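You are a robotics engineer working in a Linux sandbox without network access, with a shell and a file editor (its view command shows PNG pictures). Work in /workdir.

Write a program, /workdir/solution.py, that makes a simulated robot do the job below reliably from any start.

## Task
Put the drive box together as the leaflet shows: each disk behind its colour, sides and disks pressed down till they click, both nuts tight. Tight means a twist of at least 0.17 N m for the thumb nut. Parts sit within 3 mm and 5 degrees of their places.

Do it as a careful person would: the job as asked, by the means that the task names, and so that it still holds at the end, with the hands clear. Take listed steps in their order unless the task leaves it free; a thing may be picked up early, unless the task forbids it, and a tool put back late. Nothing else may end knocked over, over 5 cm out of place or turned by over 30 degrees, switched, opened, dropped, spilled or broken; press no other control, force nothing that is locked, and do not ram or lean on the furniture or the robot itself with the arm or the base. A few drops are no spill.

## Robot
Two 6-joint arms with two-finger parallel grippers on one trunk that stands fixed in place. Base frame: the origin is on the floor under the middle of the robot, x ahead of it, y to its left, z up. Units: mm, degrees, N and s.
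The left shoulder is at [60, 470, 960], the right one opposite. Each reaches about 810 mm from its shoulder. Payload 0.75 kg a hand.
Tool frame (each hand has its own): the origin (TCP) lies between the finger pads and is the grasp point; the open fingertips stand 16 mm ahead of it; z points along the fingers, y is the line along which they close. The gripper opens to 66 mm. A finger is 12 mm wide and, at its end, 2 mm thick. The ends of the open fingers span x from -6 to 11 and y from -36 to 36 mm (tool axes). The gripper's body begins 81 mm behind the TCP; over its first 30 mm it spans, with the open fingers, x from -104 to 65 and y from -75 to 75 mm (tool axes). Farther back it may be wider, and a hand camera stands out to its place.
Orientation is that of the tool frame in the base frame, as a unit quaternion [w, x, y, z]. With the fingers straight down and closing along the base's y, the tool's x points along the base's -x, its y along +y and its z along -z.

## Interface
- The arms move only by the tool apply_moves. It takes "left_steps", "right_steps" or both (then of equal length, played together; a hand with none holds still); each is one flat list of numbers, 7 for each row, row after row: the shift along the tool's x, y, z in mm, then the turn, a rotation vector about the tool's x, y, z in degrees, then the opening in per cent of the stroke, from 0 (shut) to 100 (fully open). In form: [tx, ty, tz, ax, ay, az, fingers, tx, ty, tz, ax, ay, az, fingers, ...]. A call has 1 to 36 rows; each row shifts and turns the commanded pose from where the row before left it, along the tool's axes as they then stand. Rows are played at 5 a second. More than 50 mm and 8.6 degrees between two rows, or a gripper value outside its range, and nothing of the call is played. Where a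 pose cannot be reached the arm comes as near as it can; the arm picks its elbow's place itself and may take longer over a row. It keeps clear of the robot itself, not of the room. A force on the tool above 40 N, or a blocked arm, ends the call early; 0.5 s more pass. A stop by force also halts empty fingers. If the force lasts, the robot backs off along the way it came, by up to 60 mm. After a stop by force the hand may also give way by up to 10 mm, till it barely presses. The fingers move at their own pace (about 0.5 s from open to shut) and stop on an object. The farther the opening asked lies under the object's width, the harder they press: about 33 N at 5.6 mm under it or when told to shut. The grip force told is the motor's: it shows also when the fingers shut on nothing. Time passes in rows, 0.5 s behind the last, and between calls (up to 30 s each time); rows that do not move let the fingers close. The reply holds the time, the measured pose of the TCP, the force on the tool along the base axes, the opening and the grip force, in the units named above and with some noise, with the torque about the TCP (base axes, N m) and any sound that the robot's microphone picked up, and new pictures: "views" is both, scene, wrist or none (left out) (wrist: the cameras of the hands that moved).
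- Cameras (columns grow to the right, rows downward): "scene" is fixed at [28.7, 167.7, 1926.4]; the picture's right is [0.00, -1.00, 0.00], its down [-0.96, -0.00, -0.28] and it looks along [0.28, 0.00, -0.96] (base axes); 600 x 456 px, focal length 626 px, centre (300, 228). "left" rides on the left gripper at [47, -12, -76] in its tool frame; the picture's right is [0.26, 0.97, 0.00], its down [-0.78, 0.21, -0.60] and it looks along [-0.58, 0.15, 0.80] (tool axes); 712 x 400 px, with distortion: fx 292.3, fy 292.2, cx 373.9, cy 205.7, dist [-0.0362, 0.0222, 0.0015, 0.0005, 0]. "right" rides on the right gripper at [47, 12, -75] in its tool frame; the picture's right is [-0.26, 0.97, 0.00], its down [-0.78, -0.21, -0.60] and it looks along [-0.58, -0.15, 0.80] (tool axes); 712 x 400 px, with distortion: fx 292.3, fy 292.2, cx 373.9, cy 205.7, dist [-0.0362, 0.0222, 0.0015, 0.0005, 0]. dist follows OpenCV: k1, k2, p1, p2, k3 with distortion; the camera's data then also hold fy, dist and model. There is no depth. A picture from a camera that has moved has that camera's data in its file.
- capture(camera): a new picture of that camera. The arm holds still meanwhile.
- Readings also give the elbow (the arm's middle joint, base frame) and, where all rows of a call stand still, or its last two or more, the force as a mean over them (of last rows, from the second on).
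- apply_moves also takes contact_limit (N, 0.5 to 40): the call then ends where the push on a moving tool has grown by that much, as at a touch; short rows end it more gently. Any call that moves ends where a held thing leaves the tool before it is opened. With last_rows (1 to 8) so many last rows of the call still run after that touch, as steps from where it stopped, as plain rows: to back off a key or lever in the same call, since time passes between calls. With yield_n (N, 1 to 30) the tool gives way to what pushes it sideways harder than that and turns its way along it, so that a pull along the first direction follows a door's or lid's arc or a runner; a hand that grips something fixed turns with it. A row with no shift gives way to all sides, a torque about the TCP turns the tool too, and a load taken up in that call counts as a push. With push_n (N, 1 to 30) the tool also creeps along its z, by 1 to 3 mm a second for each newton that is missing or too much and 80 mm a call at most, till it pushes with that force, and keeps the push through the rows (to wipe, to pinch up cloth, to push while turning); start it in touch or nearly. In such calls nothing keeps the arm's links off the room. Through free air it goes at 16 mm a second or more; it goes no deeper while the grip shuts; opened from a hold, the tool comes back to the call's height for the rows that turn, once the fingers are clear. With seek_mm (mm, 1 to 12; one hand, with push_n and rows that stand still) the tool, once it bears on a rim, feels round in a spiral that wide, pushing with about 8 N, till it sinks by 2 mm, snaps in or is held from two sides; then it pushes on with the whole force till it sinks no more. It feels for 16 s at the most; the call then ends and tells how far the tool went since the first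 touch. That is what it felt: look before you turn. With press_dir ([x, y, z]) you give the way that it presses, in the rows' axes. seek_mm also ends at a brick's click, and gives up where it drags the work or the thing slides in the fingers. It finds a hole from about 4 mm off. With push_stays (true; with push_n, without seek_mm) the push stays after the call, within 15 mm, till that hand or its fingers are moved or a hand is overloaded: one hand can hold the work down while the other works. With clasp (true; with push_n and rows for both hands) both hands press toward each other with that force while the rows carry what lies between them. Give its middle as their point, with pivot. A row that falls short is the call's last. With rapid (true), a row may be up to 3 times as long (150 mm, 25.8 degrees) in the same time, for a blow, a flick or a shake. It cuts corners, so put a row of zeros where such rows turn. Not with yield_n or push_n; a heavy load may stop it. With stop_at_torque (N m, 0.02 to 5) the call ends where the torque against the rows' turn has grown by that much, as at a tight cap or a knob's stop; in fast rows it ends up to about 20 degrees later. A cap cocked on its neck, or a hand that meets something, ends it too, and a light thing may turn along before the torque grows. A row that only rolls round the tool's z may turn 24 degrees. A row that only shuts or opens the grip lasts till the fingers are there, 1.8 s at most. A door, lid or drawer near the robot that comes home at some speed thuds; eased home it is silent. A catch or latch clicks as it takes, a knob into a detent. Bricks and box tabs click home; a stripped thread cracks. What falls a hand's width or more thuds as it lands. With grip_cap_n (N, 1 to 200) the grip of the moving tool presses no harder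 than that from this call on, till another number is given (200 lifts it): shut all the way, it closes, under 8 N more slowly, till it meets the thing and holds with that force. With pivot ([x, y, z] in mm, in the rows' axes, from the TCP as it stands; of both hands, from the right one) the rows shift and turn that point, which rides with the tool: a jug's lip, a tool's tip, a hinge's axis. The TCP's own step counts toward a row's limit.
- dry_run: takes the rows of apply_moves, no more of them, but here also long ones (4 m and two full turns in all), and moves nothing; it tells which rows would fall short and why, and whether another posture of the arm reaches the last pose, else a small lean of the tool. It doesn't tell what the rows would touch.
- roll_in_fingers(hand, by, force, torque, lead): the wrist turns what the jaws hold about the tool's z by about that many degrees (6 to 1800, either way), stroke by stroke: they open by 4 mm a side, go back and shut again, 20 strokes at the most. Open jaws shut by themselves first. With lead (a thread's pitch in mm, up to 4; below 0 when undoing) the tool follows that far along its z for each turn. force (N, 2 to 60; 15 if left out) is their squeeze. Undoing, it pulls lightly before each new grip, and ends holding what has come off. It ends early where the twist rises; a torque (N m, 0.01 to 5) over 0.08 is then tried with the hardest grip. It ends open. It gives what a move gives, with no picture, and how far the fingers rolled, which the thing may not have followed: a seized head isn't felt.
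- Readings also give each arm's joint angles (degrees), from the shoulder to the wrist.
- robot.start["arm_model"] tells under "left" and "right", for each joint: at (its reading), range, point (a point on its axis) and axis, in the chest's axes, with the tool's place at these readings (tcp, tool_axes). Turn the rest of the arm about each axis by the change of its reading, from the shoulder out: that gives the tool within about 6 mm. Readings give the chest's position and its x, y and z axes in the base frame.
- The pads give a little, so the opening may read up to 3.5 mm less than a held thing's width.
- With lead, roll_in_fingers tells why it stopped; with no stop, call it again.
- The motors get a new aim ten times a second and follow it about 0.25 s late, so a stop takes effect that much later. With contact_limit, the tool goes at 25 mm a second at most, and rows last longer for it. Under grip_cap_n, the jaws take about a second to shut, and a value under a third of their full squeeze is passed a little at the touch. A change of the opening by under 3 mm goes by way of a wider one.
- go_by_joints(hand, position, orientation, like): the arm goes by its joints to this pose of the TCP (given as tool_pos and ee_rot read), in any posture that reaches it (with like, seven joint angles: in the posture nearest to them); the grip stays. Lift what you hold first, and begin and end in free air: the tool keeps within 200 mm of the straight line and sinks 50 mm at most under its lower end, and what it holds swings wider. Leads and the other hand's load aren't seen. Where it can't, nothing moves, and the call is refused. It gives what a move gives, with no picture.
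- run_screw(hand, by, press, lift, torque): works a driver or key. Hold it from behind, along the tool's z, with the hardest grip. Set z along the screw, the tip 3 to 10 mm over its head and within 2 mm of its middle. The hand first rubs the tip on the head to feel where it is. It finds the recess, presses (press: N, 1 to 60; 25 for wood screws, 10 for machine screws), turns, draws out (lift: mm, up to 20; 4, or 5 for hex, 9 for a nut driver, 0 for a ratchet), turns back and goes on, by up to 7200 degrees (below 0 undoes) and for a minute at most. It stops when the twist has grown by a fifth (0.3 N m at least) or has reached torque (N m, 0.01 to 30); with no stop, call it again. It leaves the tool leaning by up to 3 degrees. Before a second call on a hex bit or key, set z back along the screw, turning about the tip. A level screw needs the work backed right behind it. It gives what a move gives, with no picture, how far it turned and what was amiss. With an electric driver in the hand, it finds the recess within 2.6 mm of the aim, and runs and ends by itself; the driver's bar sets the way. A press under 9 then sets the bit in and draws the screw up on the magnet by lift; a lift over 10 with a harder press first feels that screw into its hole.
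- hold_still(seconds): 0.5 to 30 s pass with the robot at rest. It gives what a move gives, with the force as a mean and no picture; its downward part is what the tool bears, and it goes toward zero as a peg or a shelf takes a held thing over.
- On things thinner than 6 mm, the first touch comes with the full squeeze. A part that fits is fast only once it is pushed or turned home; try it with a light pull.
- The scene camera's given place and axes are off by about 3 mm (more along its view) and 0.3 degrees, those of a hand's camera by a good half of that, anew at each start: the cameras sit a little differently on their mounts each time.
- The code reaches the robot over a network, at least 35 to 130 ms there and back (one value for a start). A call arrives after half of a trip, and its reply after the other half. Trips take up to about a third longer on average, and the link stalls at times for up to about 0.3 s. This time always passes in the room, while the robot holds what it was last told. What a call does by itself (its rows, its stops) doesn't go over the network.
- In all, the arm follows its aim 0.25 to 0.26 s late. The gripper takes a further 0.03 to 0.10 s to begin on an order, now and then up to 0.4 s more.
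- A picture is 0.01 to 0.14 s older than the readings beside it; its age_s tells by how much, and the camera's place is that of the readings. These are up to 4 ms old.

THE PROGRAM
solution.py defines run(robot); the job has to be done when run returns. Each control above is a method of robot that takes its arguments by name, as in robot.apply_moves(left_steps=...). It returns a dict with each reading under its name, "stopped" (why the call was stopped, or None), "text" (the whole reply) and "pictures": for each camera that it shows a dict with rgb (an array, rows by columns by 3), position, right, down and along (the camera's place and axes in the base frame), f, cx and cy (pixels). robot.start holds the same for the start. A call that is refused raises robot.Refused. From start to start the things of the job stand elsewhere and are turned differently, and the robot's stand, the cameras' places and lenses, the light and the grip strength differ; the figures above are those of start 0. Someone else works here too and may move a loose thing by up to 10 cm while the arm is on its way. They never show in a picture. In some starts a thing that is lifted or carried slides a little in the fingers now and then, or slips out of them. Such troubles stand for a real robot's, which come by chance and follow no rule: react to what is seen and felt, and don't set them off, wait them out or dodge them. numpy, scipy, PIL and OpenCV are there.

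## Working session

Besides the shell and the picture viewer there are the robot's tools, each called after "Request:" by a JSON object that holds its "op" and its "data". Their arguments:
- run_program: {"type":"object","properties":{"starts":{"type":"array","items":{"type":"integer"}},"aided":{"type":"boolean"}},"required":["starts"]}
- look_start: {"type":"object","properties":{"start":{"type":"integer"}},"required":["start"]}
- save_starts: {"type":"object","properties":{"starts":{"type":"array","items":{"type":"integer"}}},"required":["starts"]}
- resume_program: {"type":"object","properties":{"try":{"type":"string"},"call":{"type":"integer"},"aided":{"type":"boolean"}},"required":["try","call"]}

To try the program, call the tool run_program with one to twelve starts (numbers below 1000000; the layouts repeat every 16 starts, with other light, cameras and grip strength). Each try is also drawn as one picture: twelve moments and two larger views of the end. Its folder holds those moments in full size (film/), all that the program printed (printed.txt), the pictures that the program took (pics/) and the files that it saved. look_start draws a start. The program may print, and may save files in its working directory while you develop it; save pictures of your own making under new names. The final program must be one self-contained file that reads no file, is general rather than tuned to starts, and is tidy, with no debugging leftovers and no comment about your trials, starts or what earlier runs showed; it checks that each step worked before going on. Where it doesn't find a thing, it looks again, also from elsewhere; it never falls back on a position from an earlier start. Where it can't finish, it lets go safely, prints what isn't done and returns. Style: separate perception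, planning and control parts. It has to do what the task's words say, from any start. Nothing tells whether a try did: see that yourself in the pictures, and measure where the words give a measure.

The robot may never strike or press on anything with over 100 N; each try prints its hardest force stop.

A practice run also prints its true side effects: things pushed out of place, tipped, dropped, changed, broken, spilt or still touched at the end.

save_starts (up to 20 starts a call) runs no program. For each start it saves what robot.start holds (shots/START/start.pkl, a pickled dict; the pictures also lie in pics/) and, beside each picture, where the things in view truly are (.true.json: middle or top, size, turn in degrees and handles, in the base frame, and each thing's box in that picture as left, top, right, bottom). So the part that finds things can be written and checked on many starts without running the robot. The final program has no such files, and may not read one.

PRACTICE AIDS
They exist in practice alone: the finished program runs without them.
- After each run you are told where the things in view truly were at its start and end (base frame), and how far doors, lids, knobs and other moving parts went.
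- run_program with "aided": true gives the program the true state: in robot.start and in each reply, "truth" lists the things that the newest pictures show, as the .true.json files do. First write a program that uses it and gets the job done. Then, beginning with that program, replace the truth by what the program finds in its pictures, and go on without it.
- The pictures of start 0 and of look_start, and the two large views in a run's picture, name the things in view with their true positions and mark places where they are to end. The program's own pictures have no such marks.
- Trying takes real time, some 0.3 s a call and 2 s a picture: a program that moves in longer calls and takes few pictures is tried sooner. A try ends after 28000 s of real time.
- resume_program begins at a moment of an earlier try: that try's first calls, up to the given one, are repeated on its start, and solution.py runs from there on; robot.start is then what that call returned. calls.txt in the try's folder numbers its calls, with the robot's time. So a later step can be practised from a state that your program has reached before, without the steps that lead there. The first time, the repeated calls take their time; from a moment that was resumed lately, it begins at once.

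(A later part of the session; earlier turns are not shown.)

```bash
cd /workdir && cat src/d_world.py
```

```text
# =====================================================================================================
# Perception, part 2: calibrating the arms and keeping track of the parts
# =====================================================================================================

def fuse(state, covariance, predict, fit, noise):
    """Kalman update of `state` by a fit; `predict` maps a state to the fitted frame."""
    soften = np.linalg.inv(np.eye(6) + fit.information @ noise)
    information, pull = soften @ fit.information, soften @ fit.pull
    guess = state
    for _ in range(3):
        miss, slope = linearise(predict, guess, fit.frame)
        gain = covariance @ slope.T @ np.linalg.inv(np.eye(6) + information @ slope @ covariance @ slope.T)
        better = state + gain @ (pull - information @ (miss + slope @ (state - guess)))
        settled, guess = np.abs(better - guess).max() < 0.2, better
        if settled:
            break
    covariance = covariance - gain @ information @ slope @ covariance
    return guess, (covariance + covariance.T) / 2


def linearise(predict, state, frame):
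    """The step from `frame` to the predicted frame, and how it changes with the state."""
    back = inv(frame)
    miss = to_step(back @ predict(state))
    return miss, np.array([to_step(back @ predict(state + nudge)) - miss for nudge in 0.01 * np.eye(len(state))]).T * 100


def seen_as(frame, covariance):
    """Turns the covariance of a camera's pose into that of a frame which it sees."""
    carry = step_map(inv(frame))
    return carry @ covariance @ carry.T


class Calibration:
    """The board's place, and for each arm the errors of its foot, its joint readings and its camera's mount."""
    FIRST = {'left': 4, 'right': 22}
    ARM_DOUBT = [3, 3, 3, 0.4, 0.4, 0.4, 0.8, 0.8, 1, 2.5, 2.5, 4.5, 2, 2, 2, 0.2, 0.2, 0.2]
    ARM_DRIFT = [0.05, 0.05, 0.05, 0, 0, 0, 0.003, 0.005, 0.005, 0.02, 0.02, 0.02, 0.02, 0.02, 0.02, 0, 0, 0]

    def __init__(self):
        self.state = np.r_[0, 0, USUAL_BOARD_HEIGHT, 0, np.zeros(36)]
        self.covariance = np.diag(np.r_[np.zeros(4), self.ARM_DOUBT, self.ARM_DOUBT] ** 2)

    def set_board(self, frame):
        self.state[:4] = *frame[:3, 3], heading(frame)
        self.covariance[:4], self.covariance[:, :4] = 0, 0
        self.covariance[:4, :4] = np.diag([8.0, 8.0, 8.0, 1.0]) ** 2

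    def doubt_board(self, mm):
        """Allows for the board having slid by about that much."""
        self.covariance[:4, :4] += np.diag([mm, mm, 0, mm / 3]) ** 2

    def drift(self, side):
        index = self.FIRST[side] + np.arange(18)
        self.covariance[index, index] += np.square(self.ARM_DRIFT)
        self.doubt_board(0.1)

    def _errors(self, side, state):
        return (self.state if state is None else state)[self.FIRST[side]:][:18].reshape(3, 6)

    def board(self, state=None):
        x, y, z, yaw = (self.state if state is None else state)[:4]
        return pose((x, y, z), rot(z=yaw))

    def shoulder(self, side, state=None):
        return inv(self.board(state)) @ pose(SHOULDER[side]) @ from_step(self._errors(side, state)[0])

    def mount(self, side, state=None):
        return CAMERA_MOUNT[side] @ from_step(self._errors(side, state)[2])

    def tool(self, side, joints, state=None):
        """Where the tool truly is, in the board frame, at these joint readings."""
        return self.shoulder(side, state) @ arm_chain(joints + self._errors(side, state)[1])[2]

    def bodies(self, side, joints, width):
        shoulder = self.shoulder(side)
        return [(shape, shoulder @ place) for shape, place in arm_bodies(joints + self._errors(side, None)[1], width)]

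    def joints(self, side, tool):
        """The joint readings at which the tool truly has this pose."""
        return arm_joints(inv(self.shoulder(side)) @ tool) - self._errors(side, None)[1]

    def expect(self, predict):
        frame = predict(self.state)
        slope = linearise(predict, self.state, frame)[1]
        return frame, slope @ self.covariance @ slope.T

    def update(self, predict, fit, noise):
        self.state, self.covariance = fuse(self.state, self.covariance, predict, fit, noise)


class Sight:
    """A picture together with the pose of the board in its camera."""

    def __init__(self, camera, view, frame, score):
        self.camera, self.view, self.frame, self.score = camera, view, frame, score


def plan_view(view, frame, xs, ys, z):
    """Tones of a grid of points on a level plane, which of them the picture shows, and the points in the camera."""
    points = apply(frame, np.stack(np.broadcast_arrays(xs[:, None], ys[None, :], z), axis=-1))
    pixels = view.pixels(points).clip(-1e4, 1e4)
    return tones(view.colours(pixels)), view.shows(pixels) & (points[..., 2] > 20), points


def rectangle_kernel(half_x, half_y, yaw, cell, border):
    """+1 inside a turned rectangle and -1 on a border round it."""
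    reach = int(np.hypot(half_x + border, half_y + border) / cell)
    x, y = np.mgrid[-reach:reach + 1, -reach:reach + 1] * cell
    cos, sin = np.cos(np.radians(yaw)), np.sin(np.radians(yaw))
    outside = np.maximum(np.abs(cos * x + sin * y) - half_x, np.abs(cos * y - sin * x) - half_y)
    return np.where(outside < 0, 1, np.where(outside < border, -1, 0)).astype(np.float32)


def guess_board(view):
    """The board's pose in the base frame, from the blue rectangle that it makes in the scene camera's picture."""
    cell = 8.0
    xs, ys = np.arange(0, 1000, cell), np.arange(-900, 900, cell)
    tone, shown, _ = plan_view(view, inv(view.read), xs, ys, USUAL_BOARD_HEIGHT)
    white = np.median(tone[shown & (tone[..., 0] > np.percentile(tone[shown][:, 0], 75))], axis=0)
    blue = (np.clip((white - tone)[..., 1:].sum(-1) / 0.2 - 1, 0, 1) * shown).astype(np.float32)
    yaws = np.arange(-60, 61, 2.0)
    scores = np.array([cv2.filter2D(blue, -1, rectangle_kernel(np.ptp(BOARD_XS) / 2, BOARD_HALF_Y, yaw, cell, 24),
                                    borderType=cv2.BORDER_CONSTANT) for yaw in yaws])
    k, i, j = np.unravel_index(scores.argmax(), scores.shape)
    return pose((xs[i], ys[j], USUAL_BOARD_HEIGHT), rot(z=yaws[k])) @ shift(-np.mean(BOARD_XS))


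def edge_field(tone):
    """The direction of edges as doubled angles, so that their sign is lost; about 1 long at a clear edge."""
    along_x, along_y = np.gradient(np.atleast_3d(cv2.GaussianBlur(tone, (0, 0), 1.0)), axis=(0, 1))
    energy = (along_x ** 2 + along_y ** 2).sum(-1) + 0.03 ** 2
    return (along_x ** 2 - along_y ** 2).sum(-1) / energy, (2 * along_x * along_y).sum(-1) / energy


def footprint(corners, cell):
    """A picture, centred on the origin, of the outline that these corners have from above."""
    reach = int(np.abs(corners[:, :2]).max() / cell) + 5
    rim = cv2.convexHull(np.rint(16 * (corners[:, 1::-1] / cell + reach)).astype(np.int32))
    return cv2.fillConvexPoly(np.zeros((2 * reach + 1,) * 2, np.uint8), rim, 255, cv2.LINE_AA, 4).astype(np.float32) / 255


def likely_places(sight, shape, floor, known):
    """(score, pose) of the spots where a picture seems to show a shape that lies on a floor of this height."""
    cell = 2.5
    xs, ys = np.arange(-330, 270, cell), np.arange(-520, 620, cell)
    corners = shape.solids[0].corners
    tone, shown, points = plan_view(sight.view, sight.frame, xs, ys, floor + corners[:, 2].max())
    depth, expected = cast(sight.view, known, sight.view.pixels(points[shown]))
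    bare = depth > points[shown][:, 2] - 12
    if bare.sum() < 100:
        return []
    light = np.nanmedian((tone[shown] - expected)[bare], axis=0)
    shown[shown] = bare
    unlike = np.linalg.norm((tone - light - tones(PAINT[shape.solids[0].paint][0])) * (1, 2, 2), axis=-1)
    maps = [(each * shown).astype(np.float32) for each in (*edge_field(tone), np.exp(-(unlike / 0.6) ** 2))]
    yaws = np.arange(0, 180, 3) if np.ptp(corners, axis=0).max() > 30 else [0]
    scores = []
    for yaw in yaws:
        inside = footprint(corners @ rot(z=yaw).T, cell)
        rim = np.array(edge_field(0.1 * inside[..., None]))
        kernels = [*rim / np.hypot(*rim).sum(), 0.5 * inside / inside.sum()]
        scores.append(sum(cv2.filter2D(each, -1, kernel, borderType=cv2.BORDER_CONSTANT)
                          for each, kernel in zip(maps, kernels)))
    best, turns = np.max(scores, axis=0), np.argmax(scores, axis=0)
    peaks = np.argwhere((best == cv2.dilate(best, np.ones((15, 15), np.uint8))) & (best > 0.6))
    return [(float(best[i, j]), shift(xs[i], ys[j], floor) @ turn(z=yaws[turns[i, j]])) for i, j in peaks]


def name_colours(sight, points):
    """Which of the disks' colours a picture shows at each of four points of the board frame; None if unclear."""
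    pixels = sight.view.pixels(apply(sight.frame, points))
    if not sight.view.shows(pixels).all():
        return None
    seen = tones(sight.view.colours(pixels[None])[0])[:, 1:]
    known = {colour: tones(np.mean(PAINT[colour], axis=0))[1:] for colour in DISK_COLOURS}

    def likeness(order):
        return np.corrcoef(*[(each - each.mean(0)).ravel() for each in (seen, np.array([known[c] for c in order]))])[0, 1]

    best = max(itertools.permutations(DISK_COLOURS), key=likeness)
    return best if likeness(best) > 0.9 else None


class World:
    """All that is known of the board, the parts and the hands."""
    GOOD_FIT, FEWEST_POINTS = 0.5, 20

    def __init__(self):
        self.calibration = Calibration()
        self.board = Part('fixture', 'board', board_shape(), np.eye(4))
        self.base = Part('fixture', 'base', base_shape(), np.eye(4))
        self.parts = kit_list()
        self.joints, self.width = {}, {}

    def take_readings(self, reply):
        for side in SIDES:
            if side + '_tool_pos' in reply:
                angles = np.delete(reply[side + '_joint angles'], 2) * JOINT_SIGNS[side]
                place = np.array(reply[side + '_tool_pos']) - SHOULDER[side]
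                read = pose(place, Rotation.from_quat(np.roll(reply[side + '_ee_rot'], -1)).as_matrix())
                self.joints[side] = arm_joints(between(read, pose(place, arm_chain(angles)[2][:3, :3]), 0.5))
                self.width[side] = reply[side + '_width']

    def tool(self, side):
        return self.calibration.tool(side, self.joints[side])

    def bodies(self, side):
        return self.calibration.bodies(side, self.joints[side], self.width[side])

    def of_kind(self, kind):
        return [part for part in self.parts if part.kind == kind]

    def things(self, but=None):
        """Everything whose pose is known."""
        return [part for part in (self.board, self.base, *self.parts) if part.pose is not None and part is not but]

    def rack(self, part):
        return None if part.rack is None else self.board.pose @ part.rack

    def load(self, side):
        return next((part for part in self.parts if part.hand == side), None)

    def place(self, part):
        """A part's pose in the board frame."""
        return self.tool(part.hand) @ part.pose if part.hand else part.pose

    def _hiders(self, camera, frame, parts):
        """The given parts and the hands, save for the camera's own, as bodies in the camera's frame."""
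        bodies = [(part.shape, self.place(part)) for part in parts]
        bodies += [body for side in SIDES if side != camera for body in self.bodies(side)]
        return [(shape, frame @ place) for shape, place in bodies]

    def _fit_landmarks(self, camera, view, frame, covariance):
        landmarks = [(part.shape, part.pose) for part in self.things() if part.landmark]
        others = [part for part in self.things() if not part.landmark]
        return Fit(view, landmarks, frame, covariance, self._hiders(camera, frame, others))

    def overview(self, picture):
        """The scene camera's sight of the board."""
        view = View(picture)
        fit = self._fit_landmarks('scene', view, inv(view.read) @ self.calibration.board(), spread(10, (0.4, 0.4, 1.5)))
        return Sight('scene', view, fit.frame, fit.score)

    def find_board(self, picture):
        """Looks for the board all over the scene camera's picture. Tells whether it is there."""
        self.calibration.set_board(guess_board(View(picture)))
        sight = self.overview(picture)
        if sight.score > 0.35:
            self.calibration.set_board(sight.view.read @ sight.frame)
        return sight.score > 0.35

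    def see_fingers(self, side, picture):
        """Refines the camera's mount by where the fingertips stand in its picture."""
        def predict(state):
            return inv(self.calibration.mount(side, state))

        frame, covariance = self.calibration.expect(predict)
        fit = Fit(View(picture), fingers_at(self.width[side]), frame, covariance + spread(0.3, 0.05))
        if fit.score > self.GOOD_FIT:
            self.calibration.update(predict, fit, spread(0.15, 0.3))

    def glance(self, side, picture):
        """A hand camera's sight of the board as the calibration has it."""
        view, tool = View(picture), inv(self.calibration.mount(side))
        view.blank([(shape, tool @ place) for shape, place in fingers_at(self.width[side])])
        return Sight(side, view, tool @ inv(self.tool(side)), 0.0)

    def see(self, side, picture):
        """Fits the landmarks to a hand camera's picture, and refines the calibration by it."""
        def predict(state):
            return inv(self.calibration.tool(side, self.joints[side], state) @ self.calibration.mount(side, state))

        view = self.glance(side, picture).view
        self.calibration.drift(side)
        frame, covariance = self.calibration.expect(predict)
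        fit = self._fit_landmarks(side, view, frame, covariance + seen_as(frame, spread(0.4, 0.15)))
        if fit.score < self.GOOD_FIT or fit.count < 2 * self.FEWEST_POINTS:
            return Sight(side, view, frame, 0.0)
        self.calibration.update(predict, fit, seen_as(fit.frame, spread(0.2, 0.06)))
        return Sight(side, view, fit.frame, fit.score)

    def read_disks(self, sight):
        """Gives the disks the colours that they show in their racks. Tells whether these are clear."""
        disks = self.of_kind('disk')
        colours = name_colours(sight, [apply(disk.pose, disk.top) for disk in disks])
        for disk, colour in zip(disks, colours or ()):
            disk.name, disk.shape = colour + ' disk', disk_shape(colour)
        return bool(colours)

    def read_swatches(self, sight):
        """Gives each disk the bay behind its colour on the front panel. Tells whether the colours are clear."""
        front, disks = self.of_kind('panel')[1], {disk.name: disk for disk in self.of_kind('disk')}
        colours = name_colours(sight, apply(front.pose, [(-1.6, y, SWATCH_Z) for y in BAYS]))
        if colours:
            front.shape = panel_shape(1, 'white', colours)
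            for number, (colour, bay) in enumerate(zip(colours, BAYS), self.parts.index(front) + 1):
                self.parts[number] = disks[colour + ' disk']
                self.parts[number].seat = disk_seat(bay)
        return bool(colours)

    def guesses(self, part, sight):
        """(likeness, pose) of the places at which a picture seems to show a loose part, the likeliest first."""
        known = self._hiders(sight.camera, sight.frame, self.things(but=part))
        if part.kind == 'lid':
            places = likely_places(sight, part.shape, TABLE_Z / 4, known)
        else:
            places = [(likeness, place) for floor in (0, TABLE_Z)
                      for likeness, place in likely_places(sight, part.shape, floor, known)
                      if floor == ground_height(place)]
        twins = [other for other in self.things(but=part) if other.kind == part.kind]
        return sorted((place for place in places if all(gap(place[1], twin.pose)[0] > 20 for twin in twins)),
                      key=lambda place: -place[0])

    def spot(self, part, sight):
        """Looks for a loose part all over a hand camera's picture. Tells whether it is there."""
        doubt = spread((3, 3, 0.5), 0.5) if part.kind == 'nut' else spread((6, 6, 4), (3, 6, 2))
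        rated = []
        for likeness, place in self.guesses(part, sight)[:4]:
            for yaw in (0, 180) if part.kind == 'backplane' else (0,):
                part.put(place @ turn(z=yaw), doubt)
                score = self.measure(part, sight)
                rated += [(likeness + score, part.pose, part.doubt)] * (score > 0.6)
        part.put(*max(rated, key=lambda each: each[0], default=(0, None, doubt))[1:])
        return bool(rated)

    def measure(self, part, sight):
        """Refines a part's pose by a picture. Tells how well the part matched, from 0 to 1."""
        if part.hand == sight.camera:
            carrier = inv(self.calibration.mount(part.hand))
        else:
            carrier = sight.frame @ (self.tool(part.hand) if part.hand else np.eye(4))
        frame = carrier @ part.pose
        hiders = self._hiders(sight.camera, sight.frame, self.things(but=part))
        noise = seen_as(frame, spread(0.1, 0.03))
        fit = Fit(sight.view, [(part.shape, np.eye(4))], frame, part.doubt + 4 * noise, hiders)
        if fit.count < self.FEWEST_POINTS:
            return 0.0
        if fit.score > self.GOOD_FIT:
            step, part.doubt = fuse(np.zeros(6), part.doubt, lambda step: frame @ from_step(step), fit, noise)
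            part.pose = part.pose @ from_step(step)
        return fit.score
```

```bash
cd /workdir && cat src/e_plan.py
```

```text
# =====================================================================================================
# Planning: grips, viewpoints and free ways
# =====================================================================================================

JOINT_LIMITS = np.array([(-120, 120), (-70, 66), (26, 165), (-168, 168), (18, 121), (-168, 168)])
SIGHT_LINE = {'left': np.array([-0.36, 0.12, 0.925]), 'right': np.array([-0.36, -0.12, 0.925])}
PAD = np.array([3.4, 0, 10])
FINGERTIP, TIP_HALF_WIDTH = np.array([3.4, 0, 16]), 4.9
WIDE_GAP, NARROW_GAP, LIFT, HOVER, LARGEST_DROP = 14.0, 4.0, 50.0, 14.0, 12
LEAST_HAND_GAP, GOOD_HAND_GAP, HANDOVER_COST = 9.0, 16.0, 75
FREE_SPOTS = [(-135, y) for y in (-60, -100, -140, -180, 0, 100)] + [(0, 280), (-50, 280)]
STAND_OFF = shift(z=-50)
ASIDE = {'left': shift(-22, 0, -45) @ turn(y=20), 'right': shift(12, 0, -55)}  # before and after a handover
KEEP_OUT = Shape([  # the ground, and the room behind and right of the board, where other things stand
    *GROUND,
    Solid([(x, y, z) for y in (-600, 260) for x, z in ((150, 0), (285, 270), (450, 270), (450, 0))], 'table'),
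    block((-200, 450), (-700, -385), (0, 120), 'table')])


class Trouble(Exception):
    """A step did not work."""


def slack(joints):
    """Degrees by which the joints stay within their limits."""
    return min((joints - JOINT_LIMITS[:, 0]).min(), (JOINT_LIMITS[:, 1] - joints).min())


def looking(side, target, distance, yaw=0.0, pitch=0.0, roll=0.0):
    """Tool pose from which the hand's camera sees the target between the open fingers."""
    return aimed(target, yaw, pitch, roll) @ pose(-CAMERA_MOUNT[side][:3, 3] - distance * SIGHT_LINE[side])


def sweep(start, end):
    """A bound on how far any point of the hand moves between two joint poses."""
    return np.abs(end - start) @ (9, 9, 7, 3, 5, 2)


def raised(joints, mm):
    """The posture with the tool higher by so much; where that is out of reach, the tool also swings ahead."""
    tool, across = shift(z=mm) @ arm_chain(joints)[2], rot(z=joints[0])[:, 1]
    for swing in range(60):
        higher = arm_joints(pose(tool[:3, 3], rot(*-swing * across) @ tool[:3, :3]))
        if slack(higher) > 0 and np.abs(higher - joints).max() < 90:
            return higher
    return joints


def ways_up(joints):
    by_shoulder = [np.clip(joints + np.array([0, -1, 0, 0, 0.7, 0]) * degrees, *JOINT_LIMITS.T) for degrees in (12, 25)]
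    return [raised(joints, mm) for mm in (40, 80, 120, 170)] + by_shoulder


def parked(side):
    return arm_joints(aimed((250, 60 if side == 'left' else 0, 70)))


class Grip:
    """A way to hold a part: the tool's pose in the part's frame, and the part's thickness there."""

    def __init__(self, pad, width, yaw=0.0, pitch=0.0, roll=0.0, cost=0.0):
        self.tool = aimed(pad, yaw, pitch, roll) @ pose(-PAD)
        self.pad, self.width, self.pitch, self.cost = np.array(pad, float), width, pitch, cost + abs(pitch)


def top_grips(part):
    """The grips from above by which a part can be taken and put in, the best first."""
    pitches = range(-10, 66, 5)
    _, half, top = part.shape.high
    if part.kind == 'backplane':
        grips = [Grip((-2, -6, 9.5 + pitch / 15), 8, 0, pitch) for pitch in (0, 10, 20)]
    elif part.kind == 'panel':
        grips = [Grip((part.top[0], y, top - 13), 7.2, -90, pitch, cost=y) for y in (15, 41) for pitch in pitches]
    elif part.kind == 'lid':
        grips = [Grip((0, 0, 11.5 + pitch / 15), 15, -90, pitch) for pitch in range(0, 31, 5)]
    elif part.kind == 'nut':
        grips = [Grip((0, 0, 8.6 + pitch / 15 - pitch ** 2 / 1500), 2 * NUT_RADIUS, 0, pitch) for pitch in range(0, 41, 4)]
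    elif part.name == 'controller':
        grips = [Grip((x, -4, top - 5), 10, 0, pitch, cost=x) for x in (-17, 17) for pitch in pitches]
    else:
        grips = [Grip((x, 0, top - 9), 2 * half, 0, pitch, cost=abs(x)) for x in (0, 12, -12, -24) for pitch in pitches]
    return sorted(grips, key=lambda grip: grip.cost)


def edge_grips(part):
    """Grips on the near edge of a disk or card, which leave its top free for the other hand."""
    _, half, top = part.shape.high
    return [Grip((x, 0, top - below), 2 * half, 0, pitch) for pitch in range(30, 96, 5)
            for x, below in ((-26, 28), (-24, 12), (-26, 45)) if part.kind in ('disk', 'card')]


def over_seat(part, height):
    """The tool's pose when it holds a part so high over its seat."""
    return shift(z=height) @ part.seat @ inv(part.pose)


def hand_at(tool, width):
    return [(HAND, tool)] + [(shape, tool @ place) for shape, place in fingers_at(width)]


def hand_gap(one, other):
    """The distance between two hands at these tool poses."""
    hands = hand_at(one, 20), hand_at(other, 20)
    clouds = [np.vstack([apply(place, shape.sparse) for shape, place in hand]) for hand in hands]
    return min(shape.distance(apply(inv(place), cloud)) for hand, cloud in zip(hands, clouds[::-1]) for shape, place in hand)


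def cheapest_first(options):
    """Sorts (cost, thing) pairs, and leaves out those of infinite cost."""
    return sorted((option for option in options if option[0] < np.inf), key=lambda option: option[0])


def beside(tool, options):
    """Those of the (cost, grip) options that leave room for another hand at this pose, the best first."""
    gaps = [min(hand_gap(tool, grip.tool), GOOD_HAND_GAP) for _, grip in options]
    return cheapest_first((cost - 20 * room, grip) for room, (cost, grip) in zip(gaps, options) if room > LEAST_HAND_GAP)


class Room:
    """What one arm has to keep clear of, as things stand."""

    def __init__(self, world, side, ignore=None, alone=False):
        self.calibration, self.side = world.calibration, side
        parts = [part for part in world.things(but=ignore) if part.kind != 'fixture']
        self.load = [(part.shape, part.pose) for part in parts if part.hand == side]
        self.bodies, self.points = [], np.vstack([apply(each.pose, each.shape.sparse) for each in (world.board, world.base)])
        self.add([(part.shape, world.place(part)) for part in parts if part.hand != side])
        self.add([] if alone else world.bodies(OTHER[side]))

    def add(self, bodies):
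        self.bodies += bodies
        self.points = np.vstack([self.points] + [apply(place, shape.sparse) for shape, place in bodies])

    def clearance(self, joints, width):
        """The least distance of the arm and its load from anything, up to 60 mm."""
        moving = self.calibration.bodies(self.side, joints, width)
        moving += [(shape, moving[1][1] @ place) for shape, place in self.load]
        corners = np.vstack([apply(place, shape.corners) for shape, place in moving])
        distances = [shape.distance(apply(inv(place), self.points)) for shape, place in moving]
        distances += [shape.distance(apply(inv(place), corners)) for shape, place in self.bodies]
        return min(*distances, KEEP_OUT.distance(corners))

    def free_leg(self, start, end, width, needed):
        """Whether the arm keeps the clearance that the function `needed` asks for between two joint poses."""
        length, share = max(sweep(start, end), 1), 0.0
        while share < 1:
            joints = start + share * (end - start)
            room = self.clearance(joints, width)
            if room < needed(joints):
                return False
            share += max(room - 4, 10) / length
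        return True

    def route(self, start, goal, width):
        """Joint poses that lead to the goal without touching anything, where need be over the top; or None."""
        ends = [(arm_chain(joints)[2], self.clearance(joints, width)) for joints in (start, goal)]
        for margin in (18.0, 9.0):
            def needed(joints, margin=margin):
                return min(margin, *(there - 2 + 0.15 * gap(tool, arm_chain(joints)[2])[0] for tool, there in ends))

            if self.free_leg(start, goal, width, needed):
                return [goal]
            ups, downs = ([end] + [top for top in ways_up(end) if self.free_leg(end, top, width, needed)]
                          for end in (start, goal))
            ways = [[up, down] for up in ups for down in downs] + [[ups[-1], parked(self.side), downs[-1]]]
            for way in sorted(ways, key=lambda way: sum(map(sweep, [start, *way], [*way, goal]))):
                if all(self.free_leg(*leg, width, needed) for leg in zip(way, way[1:])):
                    return [stop for stop in way if stop is not start and stop is not goal] + [goal]
        return None


class Planner:
    def __init__(self, world):
        self.world, self.calibration = world, world.calibration

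    def reaches(self, side, *tools):
        return all(slack(self.calibration.joints(side, tool)) > 0 for tool in tools)

    def bearing(self, side, point):
        """The direction from a shoulder to a point, as a yaw."""
        x, y, _ = np.asarray(point) - self.calibration.shoulder(side)[:3, 3]
        return np.degrees(np.arctan2(y, x))

    def can_work(self, side, part, tool, width, heights):
        """Whether the hand reaches these heights over a pose, and clears all but the part at the first."""
        tools = [shift(z=height) @ tool for height in heights]
        if not self.reaches(side, *tools):
            return False
        room = Room(self.world, side, ignore=part, alone=True)
        return room.clearance(self.calibration.joints(side, tools[0]), width) > 2

    def nearer_hand(self, point):
        return min(SIDES, key=lambda side: np.linalg.norm(self.calibration.shoulder(side)[:3, 3] - point))

    def likenesses(self, side, part):
        """The poses in which a part would look just as it does, the handiest for this arm first."""
        place = part.pose[:3, 3]
        bearing = self.bearing(side, place)
        if part.kind == 'nut':
            return [pose(place, rot(z=bearing + more)) for more in (0, 25, -25, 50, -50, 90)]
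        if part.kind == 'lid':
            return sorted((part.pose, part.pose @ turn(z=180)), key=lambda each: abs(wrap(heading(each) - 90 - bearing)))
        return [part.pose]

    def taking(self, side, part, grip):
        """The pose of a part, or of its likeness, at which a hand can take it by this grip; None if it can't."""
        for place in self.likenesses(side, part):
            tool = place @ grip.tool
            if (apply(tool, HAND.corners)[:, 2].min() > NUT_HEIGHT + 6
                    and self.can_work(side, part, tool, grip.width + WIDE_GAP, (0, LIFT))
                    and self.can_work(side, part, tool, grip.width, (0,))
                    and self.can_work(side, part, tool @ STAND_OFF, STROKE, (0,))):
                return place
        return None

    def can_take(self, side, part, grip):
        return self.taking(side, part, grip) is not None

    def drop(self, side, part, tool, width):
        """How far over its seat a hand with this pose on the part has to let go of it; infinite if it can't."""
        for height in range(0, LARGEST_DROP + 1, 2):
            if self.can_work(side, part, part.seat @ tool, width + NARROW_GAP, (height, part.rim + HOVER)):
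                return height
        return np.inf

    def placing_grips(self, side, part):
        """The grips by which this hand can put a part in, each with its cost, the best first."""
        costs = [(grip.cost + 5 * self.drop(side, part, grip.tool, grip.width), grip) for grip in top_grips(part)]
        return cheapest_first(costs)

    def taking_over(self, side, part):
        """The grips by which this hand may take a part over, each with its cost. The left hand prefers those that
        let it put the part in; failing these it holds the part while the right hand takes a better grip."""
        if side == 'right':
            return [(4 * abs(grip.pitch - 85) + grip.pad[2], grip) for grip in edge_grips(part)]
        stopgaps = [(1000 + grip.cost, grip) for grip in top_grips(part) if grip.pitch <= 0 < grip.pad[0]]
        return self.placing_grips(side, part) + stopgaps

    def first_grip(self, part):
        """The hand and the grip for taking a part up: one that can also put it in, or else hand it over well."""
        direct = cheapest_first((cost, (side, grip)) for side in SIDES for cost, grip in self.placing_grips(side, part)
                                if self.can_take(side, part, grip))
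        if direct and direct[0][0] < HANDOVER_COST:
            return direct[0][1]
        options = self.taking_over('left', part)
        indirect = cheapest_first((cost, ('right', grip)) for grip in edge_grips(part)
                                  if self.can_take('right', part, grip) for cost, _ in beside(grip.tool, options)[:1])
        return (indirect + direct)[0][1] if indirect + direct else None

    def any_grip(self, part):
        """A hand and a grip by which a part can at least be moved to a better place."""
        for side, grip in itertools.product(SIDES, top_grips(part)):
            if self.can_take(side, part, grip):
                return side, grip
        raise Trouble(f'the {part.name} is out of reach')

    def resting_place(self, part):
        """Where the hand that holds a part can set it down: in its rack, or on a free stretch of the board."""
        side, room = part.hand, Room(self.world, part.hand, alone=True)
        ahead = heading(inv(part.pose)) + 180
        places = [pose((x, y, 0), rot(z=self.bearing(side, (x, y, 0)) - ahead + more))
                  for more in (0, 30, -30, 60, -60) for x, y in FREE_SPOTS]
        rack = self.world.rack(part)
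        for place in [rack] * (rack is not None) + places:
            low, clear, high = (shift(z=height) @ place @ inv(part.pose) for height in (0, 10, LIFT))
            if self.reaches(side, low, high) and (
                    place is rack or room.clearance(self.calibration.joints(side, clear), STROKE) > 8):
                return place
        raise Trouble(f'there is no place to set the {part.name} down')

    def pressing(self, part):
        """A hand, and its pose when its shut fingertips rest on top of a seated part."""
        top = apply(part.seat, part.top)
        side = self.nearer_hand(top)
        for pitch in range(0, 45, 5):
            tool = aimed(top, 0, pitch) @ pose(-FINGERTIP)
            if self.reaches(side, tool, shift(z=40) @ tool):
                return side, shift(z=TIP_HALF_WIDTH * np.sin(np.radians(pitch))) @ tool
        raise Trouble(f'the top of the {part.name} is out of reach')

    def turning(self, nut):
        """The hand and the grip for turning a nut on its stud, and the yaws at which a stroke begins and ends."""
        side = self.nearer_hand(nut.seat[:3, 3])
        middle = self.bearing(side, nut.seat[:3, 3])

        def stroke(grip):
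            def easy(yaw):
                tool = pose(nut.seat[:3, 3], rot(z=yaw)) @ shift(z=nut.rim / 2) @ grip.tool
                return slack(self.calibration.joints(side, tool)) > 6

            return [[middle, *itertools.takewhile(easy, middle + sense * np.arange(0, 141, 5))][-1] for sense in (1, -1)]

        grips = [Grip((-2.6 * (pitch == 0), 0, 10.5), 2 * NUT_RADIUS, 0, pitch) for pitch in range(0, 41, 4)]
        grip = max(grips, key=lambda grip: np.ptp(stroke(grip)) - 1.5 * grip.pitch)
        return side, grip, *stroke(grip)

    def meeting(self, part, grip):
        """A pose of a held part at which the other hand can take it by this grip, or None."""
        holds = {part.hand: inv(part.pose), OTHER[part.hand]: grip.tool}
        rooms = {side: Room(self.world, side, alone=True) for side in SIDES}

        def joints(place, side):
            return [self.calibration.joints(side, place @ holds[side] @ way) for way in (np.eye(4), ASIDE[side])]

        def ease(place):
            return min(slack(each) for side in SIDES for each in joints(place, side))

        to_board, top = inv(self.calibration.board()), shift(z=-part.shape.high[2])
        for height in (270, 300, 340):
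            places = [to_board @ pose((x, y, USUAL_BOARD_HEIGHT + height), rot(z=yaw) @ rot(y=tilt)) @ top
                      for x, y, yaw, tilt in itertools.product((300, 340), (-20, 30), (55, 70, 85), (0, 15, 30))]
            for place in sorted(places, key=ease, reverse=True)[:6]:
                if ease(place) > 3 and all(rooms[side].clearance(each, STROKE) > 20
                                           for side in SIDES for each in joints(place, side)):
                    return place
        return None

    def viewpoints(self, side, target, distance, yaw, pitch, avoid=()):
        """Joint poses from which a hand's camera sees the target, nearest to the wished view first."""
        room = Room(self.world, side)
        room.add(list(avoid))
        changes = itertools.product((0, 40, 80, 140, 220, 320), (0, -15, 15, -30, 30, -50, 50), (0, -12, 12, 24, 40))
        for more, swing, tilt in sorted(changes, key=lambda c: c[0] / 3 + abs(c[1]) + abs(c[2])):
            joints = self.calibration.joints(side, looking(side, target, distance + more, yaw + swing, pitch + tilt))
            if slack(joints) > 0 and room.clearance(joints, STROKE) > 25:
                yield joints


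CALIBRATION_VIEWS = {  # target, distance, yaw and pitch
    'right': (((0, -200, 40), 320, 10, 15), ((0, -150, 30), 260, 70, 5), ((0, -60, 30), 280, 80, 40),
              ((-20, -220, 40), 220, 10, 35)),
    'left': (((0, 60, 20), 340, 0, 0), ((0, 40, 20), 270, -80, 15), ((0, 130, 30), 280, 40, 0),
             ((0, -100, 30), 280, -45, 30))}
```

```bash
cd /workdir && cat src/f_arm.py src/h_job.py
```

```text
# =====================================================================================================
# Control, part 1: moving a soft arm exactly
# =====================================================================================================

class Link:
    """Passes calls to the robot and its readings to the world, and counts the latches that are heard to take."""

    def __init__(self, robot, world):
        self.robot, self.world, self.clicks = robot, world, 0
        self.reply = robot.start
        world.take_readings(robot.start)

    def call(self, name, **arguments):
        self.reply = getattr(self.robot, name)(**arguments)
        self.world.take_readings(self.reply)
        heard = str(self.reply.get('heard'))
        self.clicks += heard.count('snap') - heard.count('pop')
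        return self.reply

    def picture(self, camera):
        return self.call('capture', camera=camera)['pictures'][camera]


class Arm:
    """One arm. Its joints come to rest off their aim, by sag and friction; the aims allow for that."""
    SAG = np.array([0, 0.11, 0.12, 0.24, 0.1, 0])
    FRICTION = np.array([0.03, 0.09, 0.2, 0.07, 0.17, 0.1])
    LOAD_FRICTION = np.array([0, 0.11, 0.08, 0.06, 0.27, 0])
    LEARNING = np.array([0.05, 0.2, 0.15, 0.1, 0.1, 0.05])
    STIFFNESS = np.array([2.0, 4.6, 4.0, 1.0, 1.0, 0.2])
    ROW_MM, ROW_DEGREES, CALL_ROWS = 48.0, 8.4, 36

    def __init__(self, link, side):
        self.link, self.world, self.side = link, link.world, side
        self.sense = np.ones(6, int)
        self.more_sag, self.more_friction = np.zeros(6), np.zeros(6)
        self.opening = STROKE
        self.aim, self.astray = None, True

    @property
    def joints(self):
        return self.world.joints[self.side]

    @property
    def tool(self):
        return self.world.tool(self.side)

    @property
    def width(self):
        return self.world.width[self.side]

    def joints_at(self, tool):
        return self.world.calibration.joints(self.side, tool)

    def lag(self, joints, sense):
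        """How far the joints rest from their aim after moving up (sense 1), down (-1) or not at all (0)."""
        torques = gravity_torques(joints)
        friction = self.FRICTION + self.LOAD_FRICTION * np.abs(torques) + self.more_friction
        return self.SAG * torques + self.more_sag - sense * friction

    def give(self, joints):
        """How far the aim has to lie beyond the joints for each newton that the fingertips push down with."""
        return -np.degrees(arm_levers(joints, FINGERTIP)[2]) / 1000 / self.STIFFNESS

    def learn(self):
        """Improves the model of the lag; to be called at rest after a move through free air."""
        surprise = (self.joints - self.aim - self.lag(self.joints, self.sense)).clip(-0.6, 0.6) * np.abs(self.sense)
        self.more_sag += self.LEARNING * surprise
        self.more_friction -= self.LEARNING * surprise * self.sense

    def set_aim(self):
        """Gives the arm an aim that is known exactly, since rows only tell it by how much to move."""
        self.aim, self.astray = self.joints - self.SAG * gravity_torques(self.joints), False
        tool = pose(SHOULDER[self.side]) @ arm_chain(self.aim)[2]
        self.link.call('go_by_joints', hand=self.side, position=tool[:3, 3].tolist(),
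                       orientation=np.roll(Rotation.from_matrix(tool[:3, :3]).as_quat(), 1).tolist(),
                       like=np.insert(self.aim * JOINT_SIGNS[self.side], 2, 0).tolist())

    def _steps(self, start, end):
        step = to_step(inv(arm_chain(start)[2]) @ arm_chain(end)[2])
        if np.linalg.norm(step[:3]) < self.ROW_MM and np.linalg.norm(step[3:]) < self.ROW_DEGREES:
            return [step]
        return self._steps(start, (start + end) / 2) + self._steps((start + end) / 2, end)

    def play(self, aims, rest=0, **options):
        """Sends joint aims as rows, and then so many rows of rest."""
        steps = [step for start, end in zip([self.aim, *aims], aims) for step in self._steps(start, end)]
        rows = [[*step, 100 * self.opening / STROKE] for step in steps + [np.zeros(6)] * rest]
        for first in range(0, len(rows), self.CALL_ROWS):
            options[self.side + '_steps'] = np.ravel(rows[first:first + self.CALL_ROWS]).tolist()
            reply = self.link.call('apply_moves', **options)
            if reply['stopped'] or 'out of reach' in reply['text']:
                self.aim, self.astray = self.joints, True
                raise Trouble(f'the {self.side} arm was stopped: {reply["stopped"] or "out of reach"}')
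        if len(aims):
            self.aim = aims[-1]

    def follow(self, path, rest=0, slop=0.08, push=0.0, **options):
        """Takes the joints through the readings in `path`, one a row, pushing down with so many newtons.
        Friction is made up for only in the joints that move by more than `slop` degrees."""
        aims, last_seen, self.sense = [], self.joints, np.zeros(6)
        for joints in path:
            moved = np.abs(joints - last_seen) > slop
            self.sense = np.where(moved, np.sign(joints - last_seen), self.sense)
            last_seen = np.where(moved, joints, last_seen)
            aims.append(joints - self.lag(joints, self.sense) + push * self.give(joints))
        self.play(aims, rest, **options)

    def swing(self, goal, rest=0):
        """Goes to these joint readings, evenly in all joints."""
        mm, degrees = gap(arm_chain(self.joints)[2], arm_chain(goal)[2])
        rows = int(max(mm / 28, degrees / 5.5, np.abs(goal - self.joints).max() / 7)) + 2
        self.follow(self.joints + np.outer(eased(rows), goal - self.joints), rest)

    def glide(self, goal, speed=60.0, rest=2):
        """Takes the tool to a pose along a straight line."""
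        start = self.tool
        mm, degrees = gap(start, goal)
        rows = int(5 * max(mm, 3 * degrees) / speed) + 1
        self.follow([self.joints_at(between(start, goal, share)) for share in eased(rows)], rest)

    def miss(self, goal, point):
        """Shift and turn, along the board's axes, that take a point of the tool to where it is at the goal."""
        tool = self.tool
        return np.r_[apply(goal, point) - apply(tool, point), rotvec(goal @ inv(tool))]

    def settle(self, goal, tolerance, point=PAD, tries=5):
        """Nudges the joints till the point is within the tolerance (three in mm, three in degrees) of its goal."""
        for _ in range(tries):
            miss = self.miss(goal, point) / tolerance
            if np.abs(miss).max() < 1:
                break
            axes = self.world.calibration.shoulder(self.side)[:3, :3]
            levers = np.kron(np.eye(2), axes) @ arm_levers(self.joints, point) / np.array(tolerance)[:, None]
            for used in ([0, 4], [0, 3, 4, 5], [0, 1, 3, 4, 5], [0, 1, 2, 3, 4, 5]):
                nudge = np.zeros(6)
                nudge[used] = np.linalg.lstsq(levers[:, used], miss, rcond=None)[0]
                if np.abs(miss - levers @ nudge).max() < 0.7:
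                    break
            self.sense = np.sign(nudge) * (np.abs(levers * nudge).max(0) > 0.4)
            self.play([self.joints + nudge - self.lag(self.joints, self.sense)], rest=2)
            self.learn()

    def push(self, tool, newtons):
        """Presses straight down on something that the tool touches at this pose."""
        joints = self.joints_at(tool)
        self.sense = np.array([0, 1, 0, 0, 0, 0])
        aim = joints - self.lag(joints, self.sense) + newtons * self.give(joints)
        self.play([self.aim + share * (aim - self.aim) for share in (0.4, 0.7, 1)], rest=2)

    def open(self, mm):
        self.opening = float(np.clip(mm, 0, STROKE))
        self.play([], rest=2)

    def shut_on(self, part, grip):
        """Shuts the fingers, and checks by their opening that they have the part."""
        self.open(0)
        if not max(grip.width - 4.5, 0.3) < self.width < grip.width + 2:
            self.open(grip.width + WIDE_GAP)
            raise Trouble(f'the fingers missed the {part.name}')

    def twist(self):
        """The torque (N m) about the vertical that the last joint bears against a clockwise turn."""
        axis = arm_chain(self.joints)[2][:3, 2]
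        return float(np.dot(self.link.reply[self.side + '_moment'], axis) / axis[2])


def eased(rows):
    """Shares of a way, one a row, that begin and end gently."""
    speeds = np.minimum(np.minimum(np.arange(1, rows + 1), np.arange(rows, 0, -1)), 3.0)
    return np.cumsum(speeds) / speeds.sum()


# =====================================================================================================
# The job
# =====================================================================================================

TRIES = 5


def install_with_retries(fitter, part):
    for attempt in range(TRIES):
        try:
            if attempt:
                fitter.get_clear()
                if not part.hand:
                    fitter.find(part)
            fitter.install(part)
            return
        except Trouble as trouble:
            print(f'{part.name}, try {attempt + 1}: {trouble}')
    raise Trouble(f'the {part.name} could not be put in')


def assemble(fitter, done):
    world = fitter.world
    fitter.get_ready()
    fitter.read_colours(world.read_disks, (80, np.mean(DISK_RACKS), DISK_HEIGHT), ((0, 10), (30, 25), (-20, 0)))
    front = world.of_kind('panel')[1]
    while len(done) < len(world.parts):
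        part = world.parts[len(done)]
        install_with_retries(fitter, part)
        done.append(part)
        if part is front:
            fitter.read_colours(world.read_swatches, apply(front.seat, (0, np.mean(BAYS), SWATCH_Z)),
                                ((25, 45), (0, 55), (45, 30)))


def stand_down(fitter):
    """Sets down what is still held, and takes both hands away from the work."""
    for part in fitter.world.parts:
        if part.hand:
            fitter.set_down(part)
    fitter.park()


def run(robot):
    fitter, done = Fitter(robot), []
    steps = [stand_down]
    try:
        assemble(fitter, done)
        print('The drive box is put together.')
    except (Trouble, robot.Refused) as trouble:
        print(f'Stopped: {trouble}.')
        print('Not done:', ', '.join(part.name for part in fitter.world.parts if part not in done))
        steps.insert(0, Fitter.get_clear)
    for step in steps:
        try:
            step(fitter)
        except (Trouble, robot.Refused) as trouble:
            print(f'While taking the hands away: {trouble}.')
```

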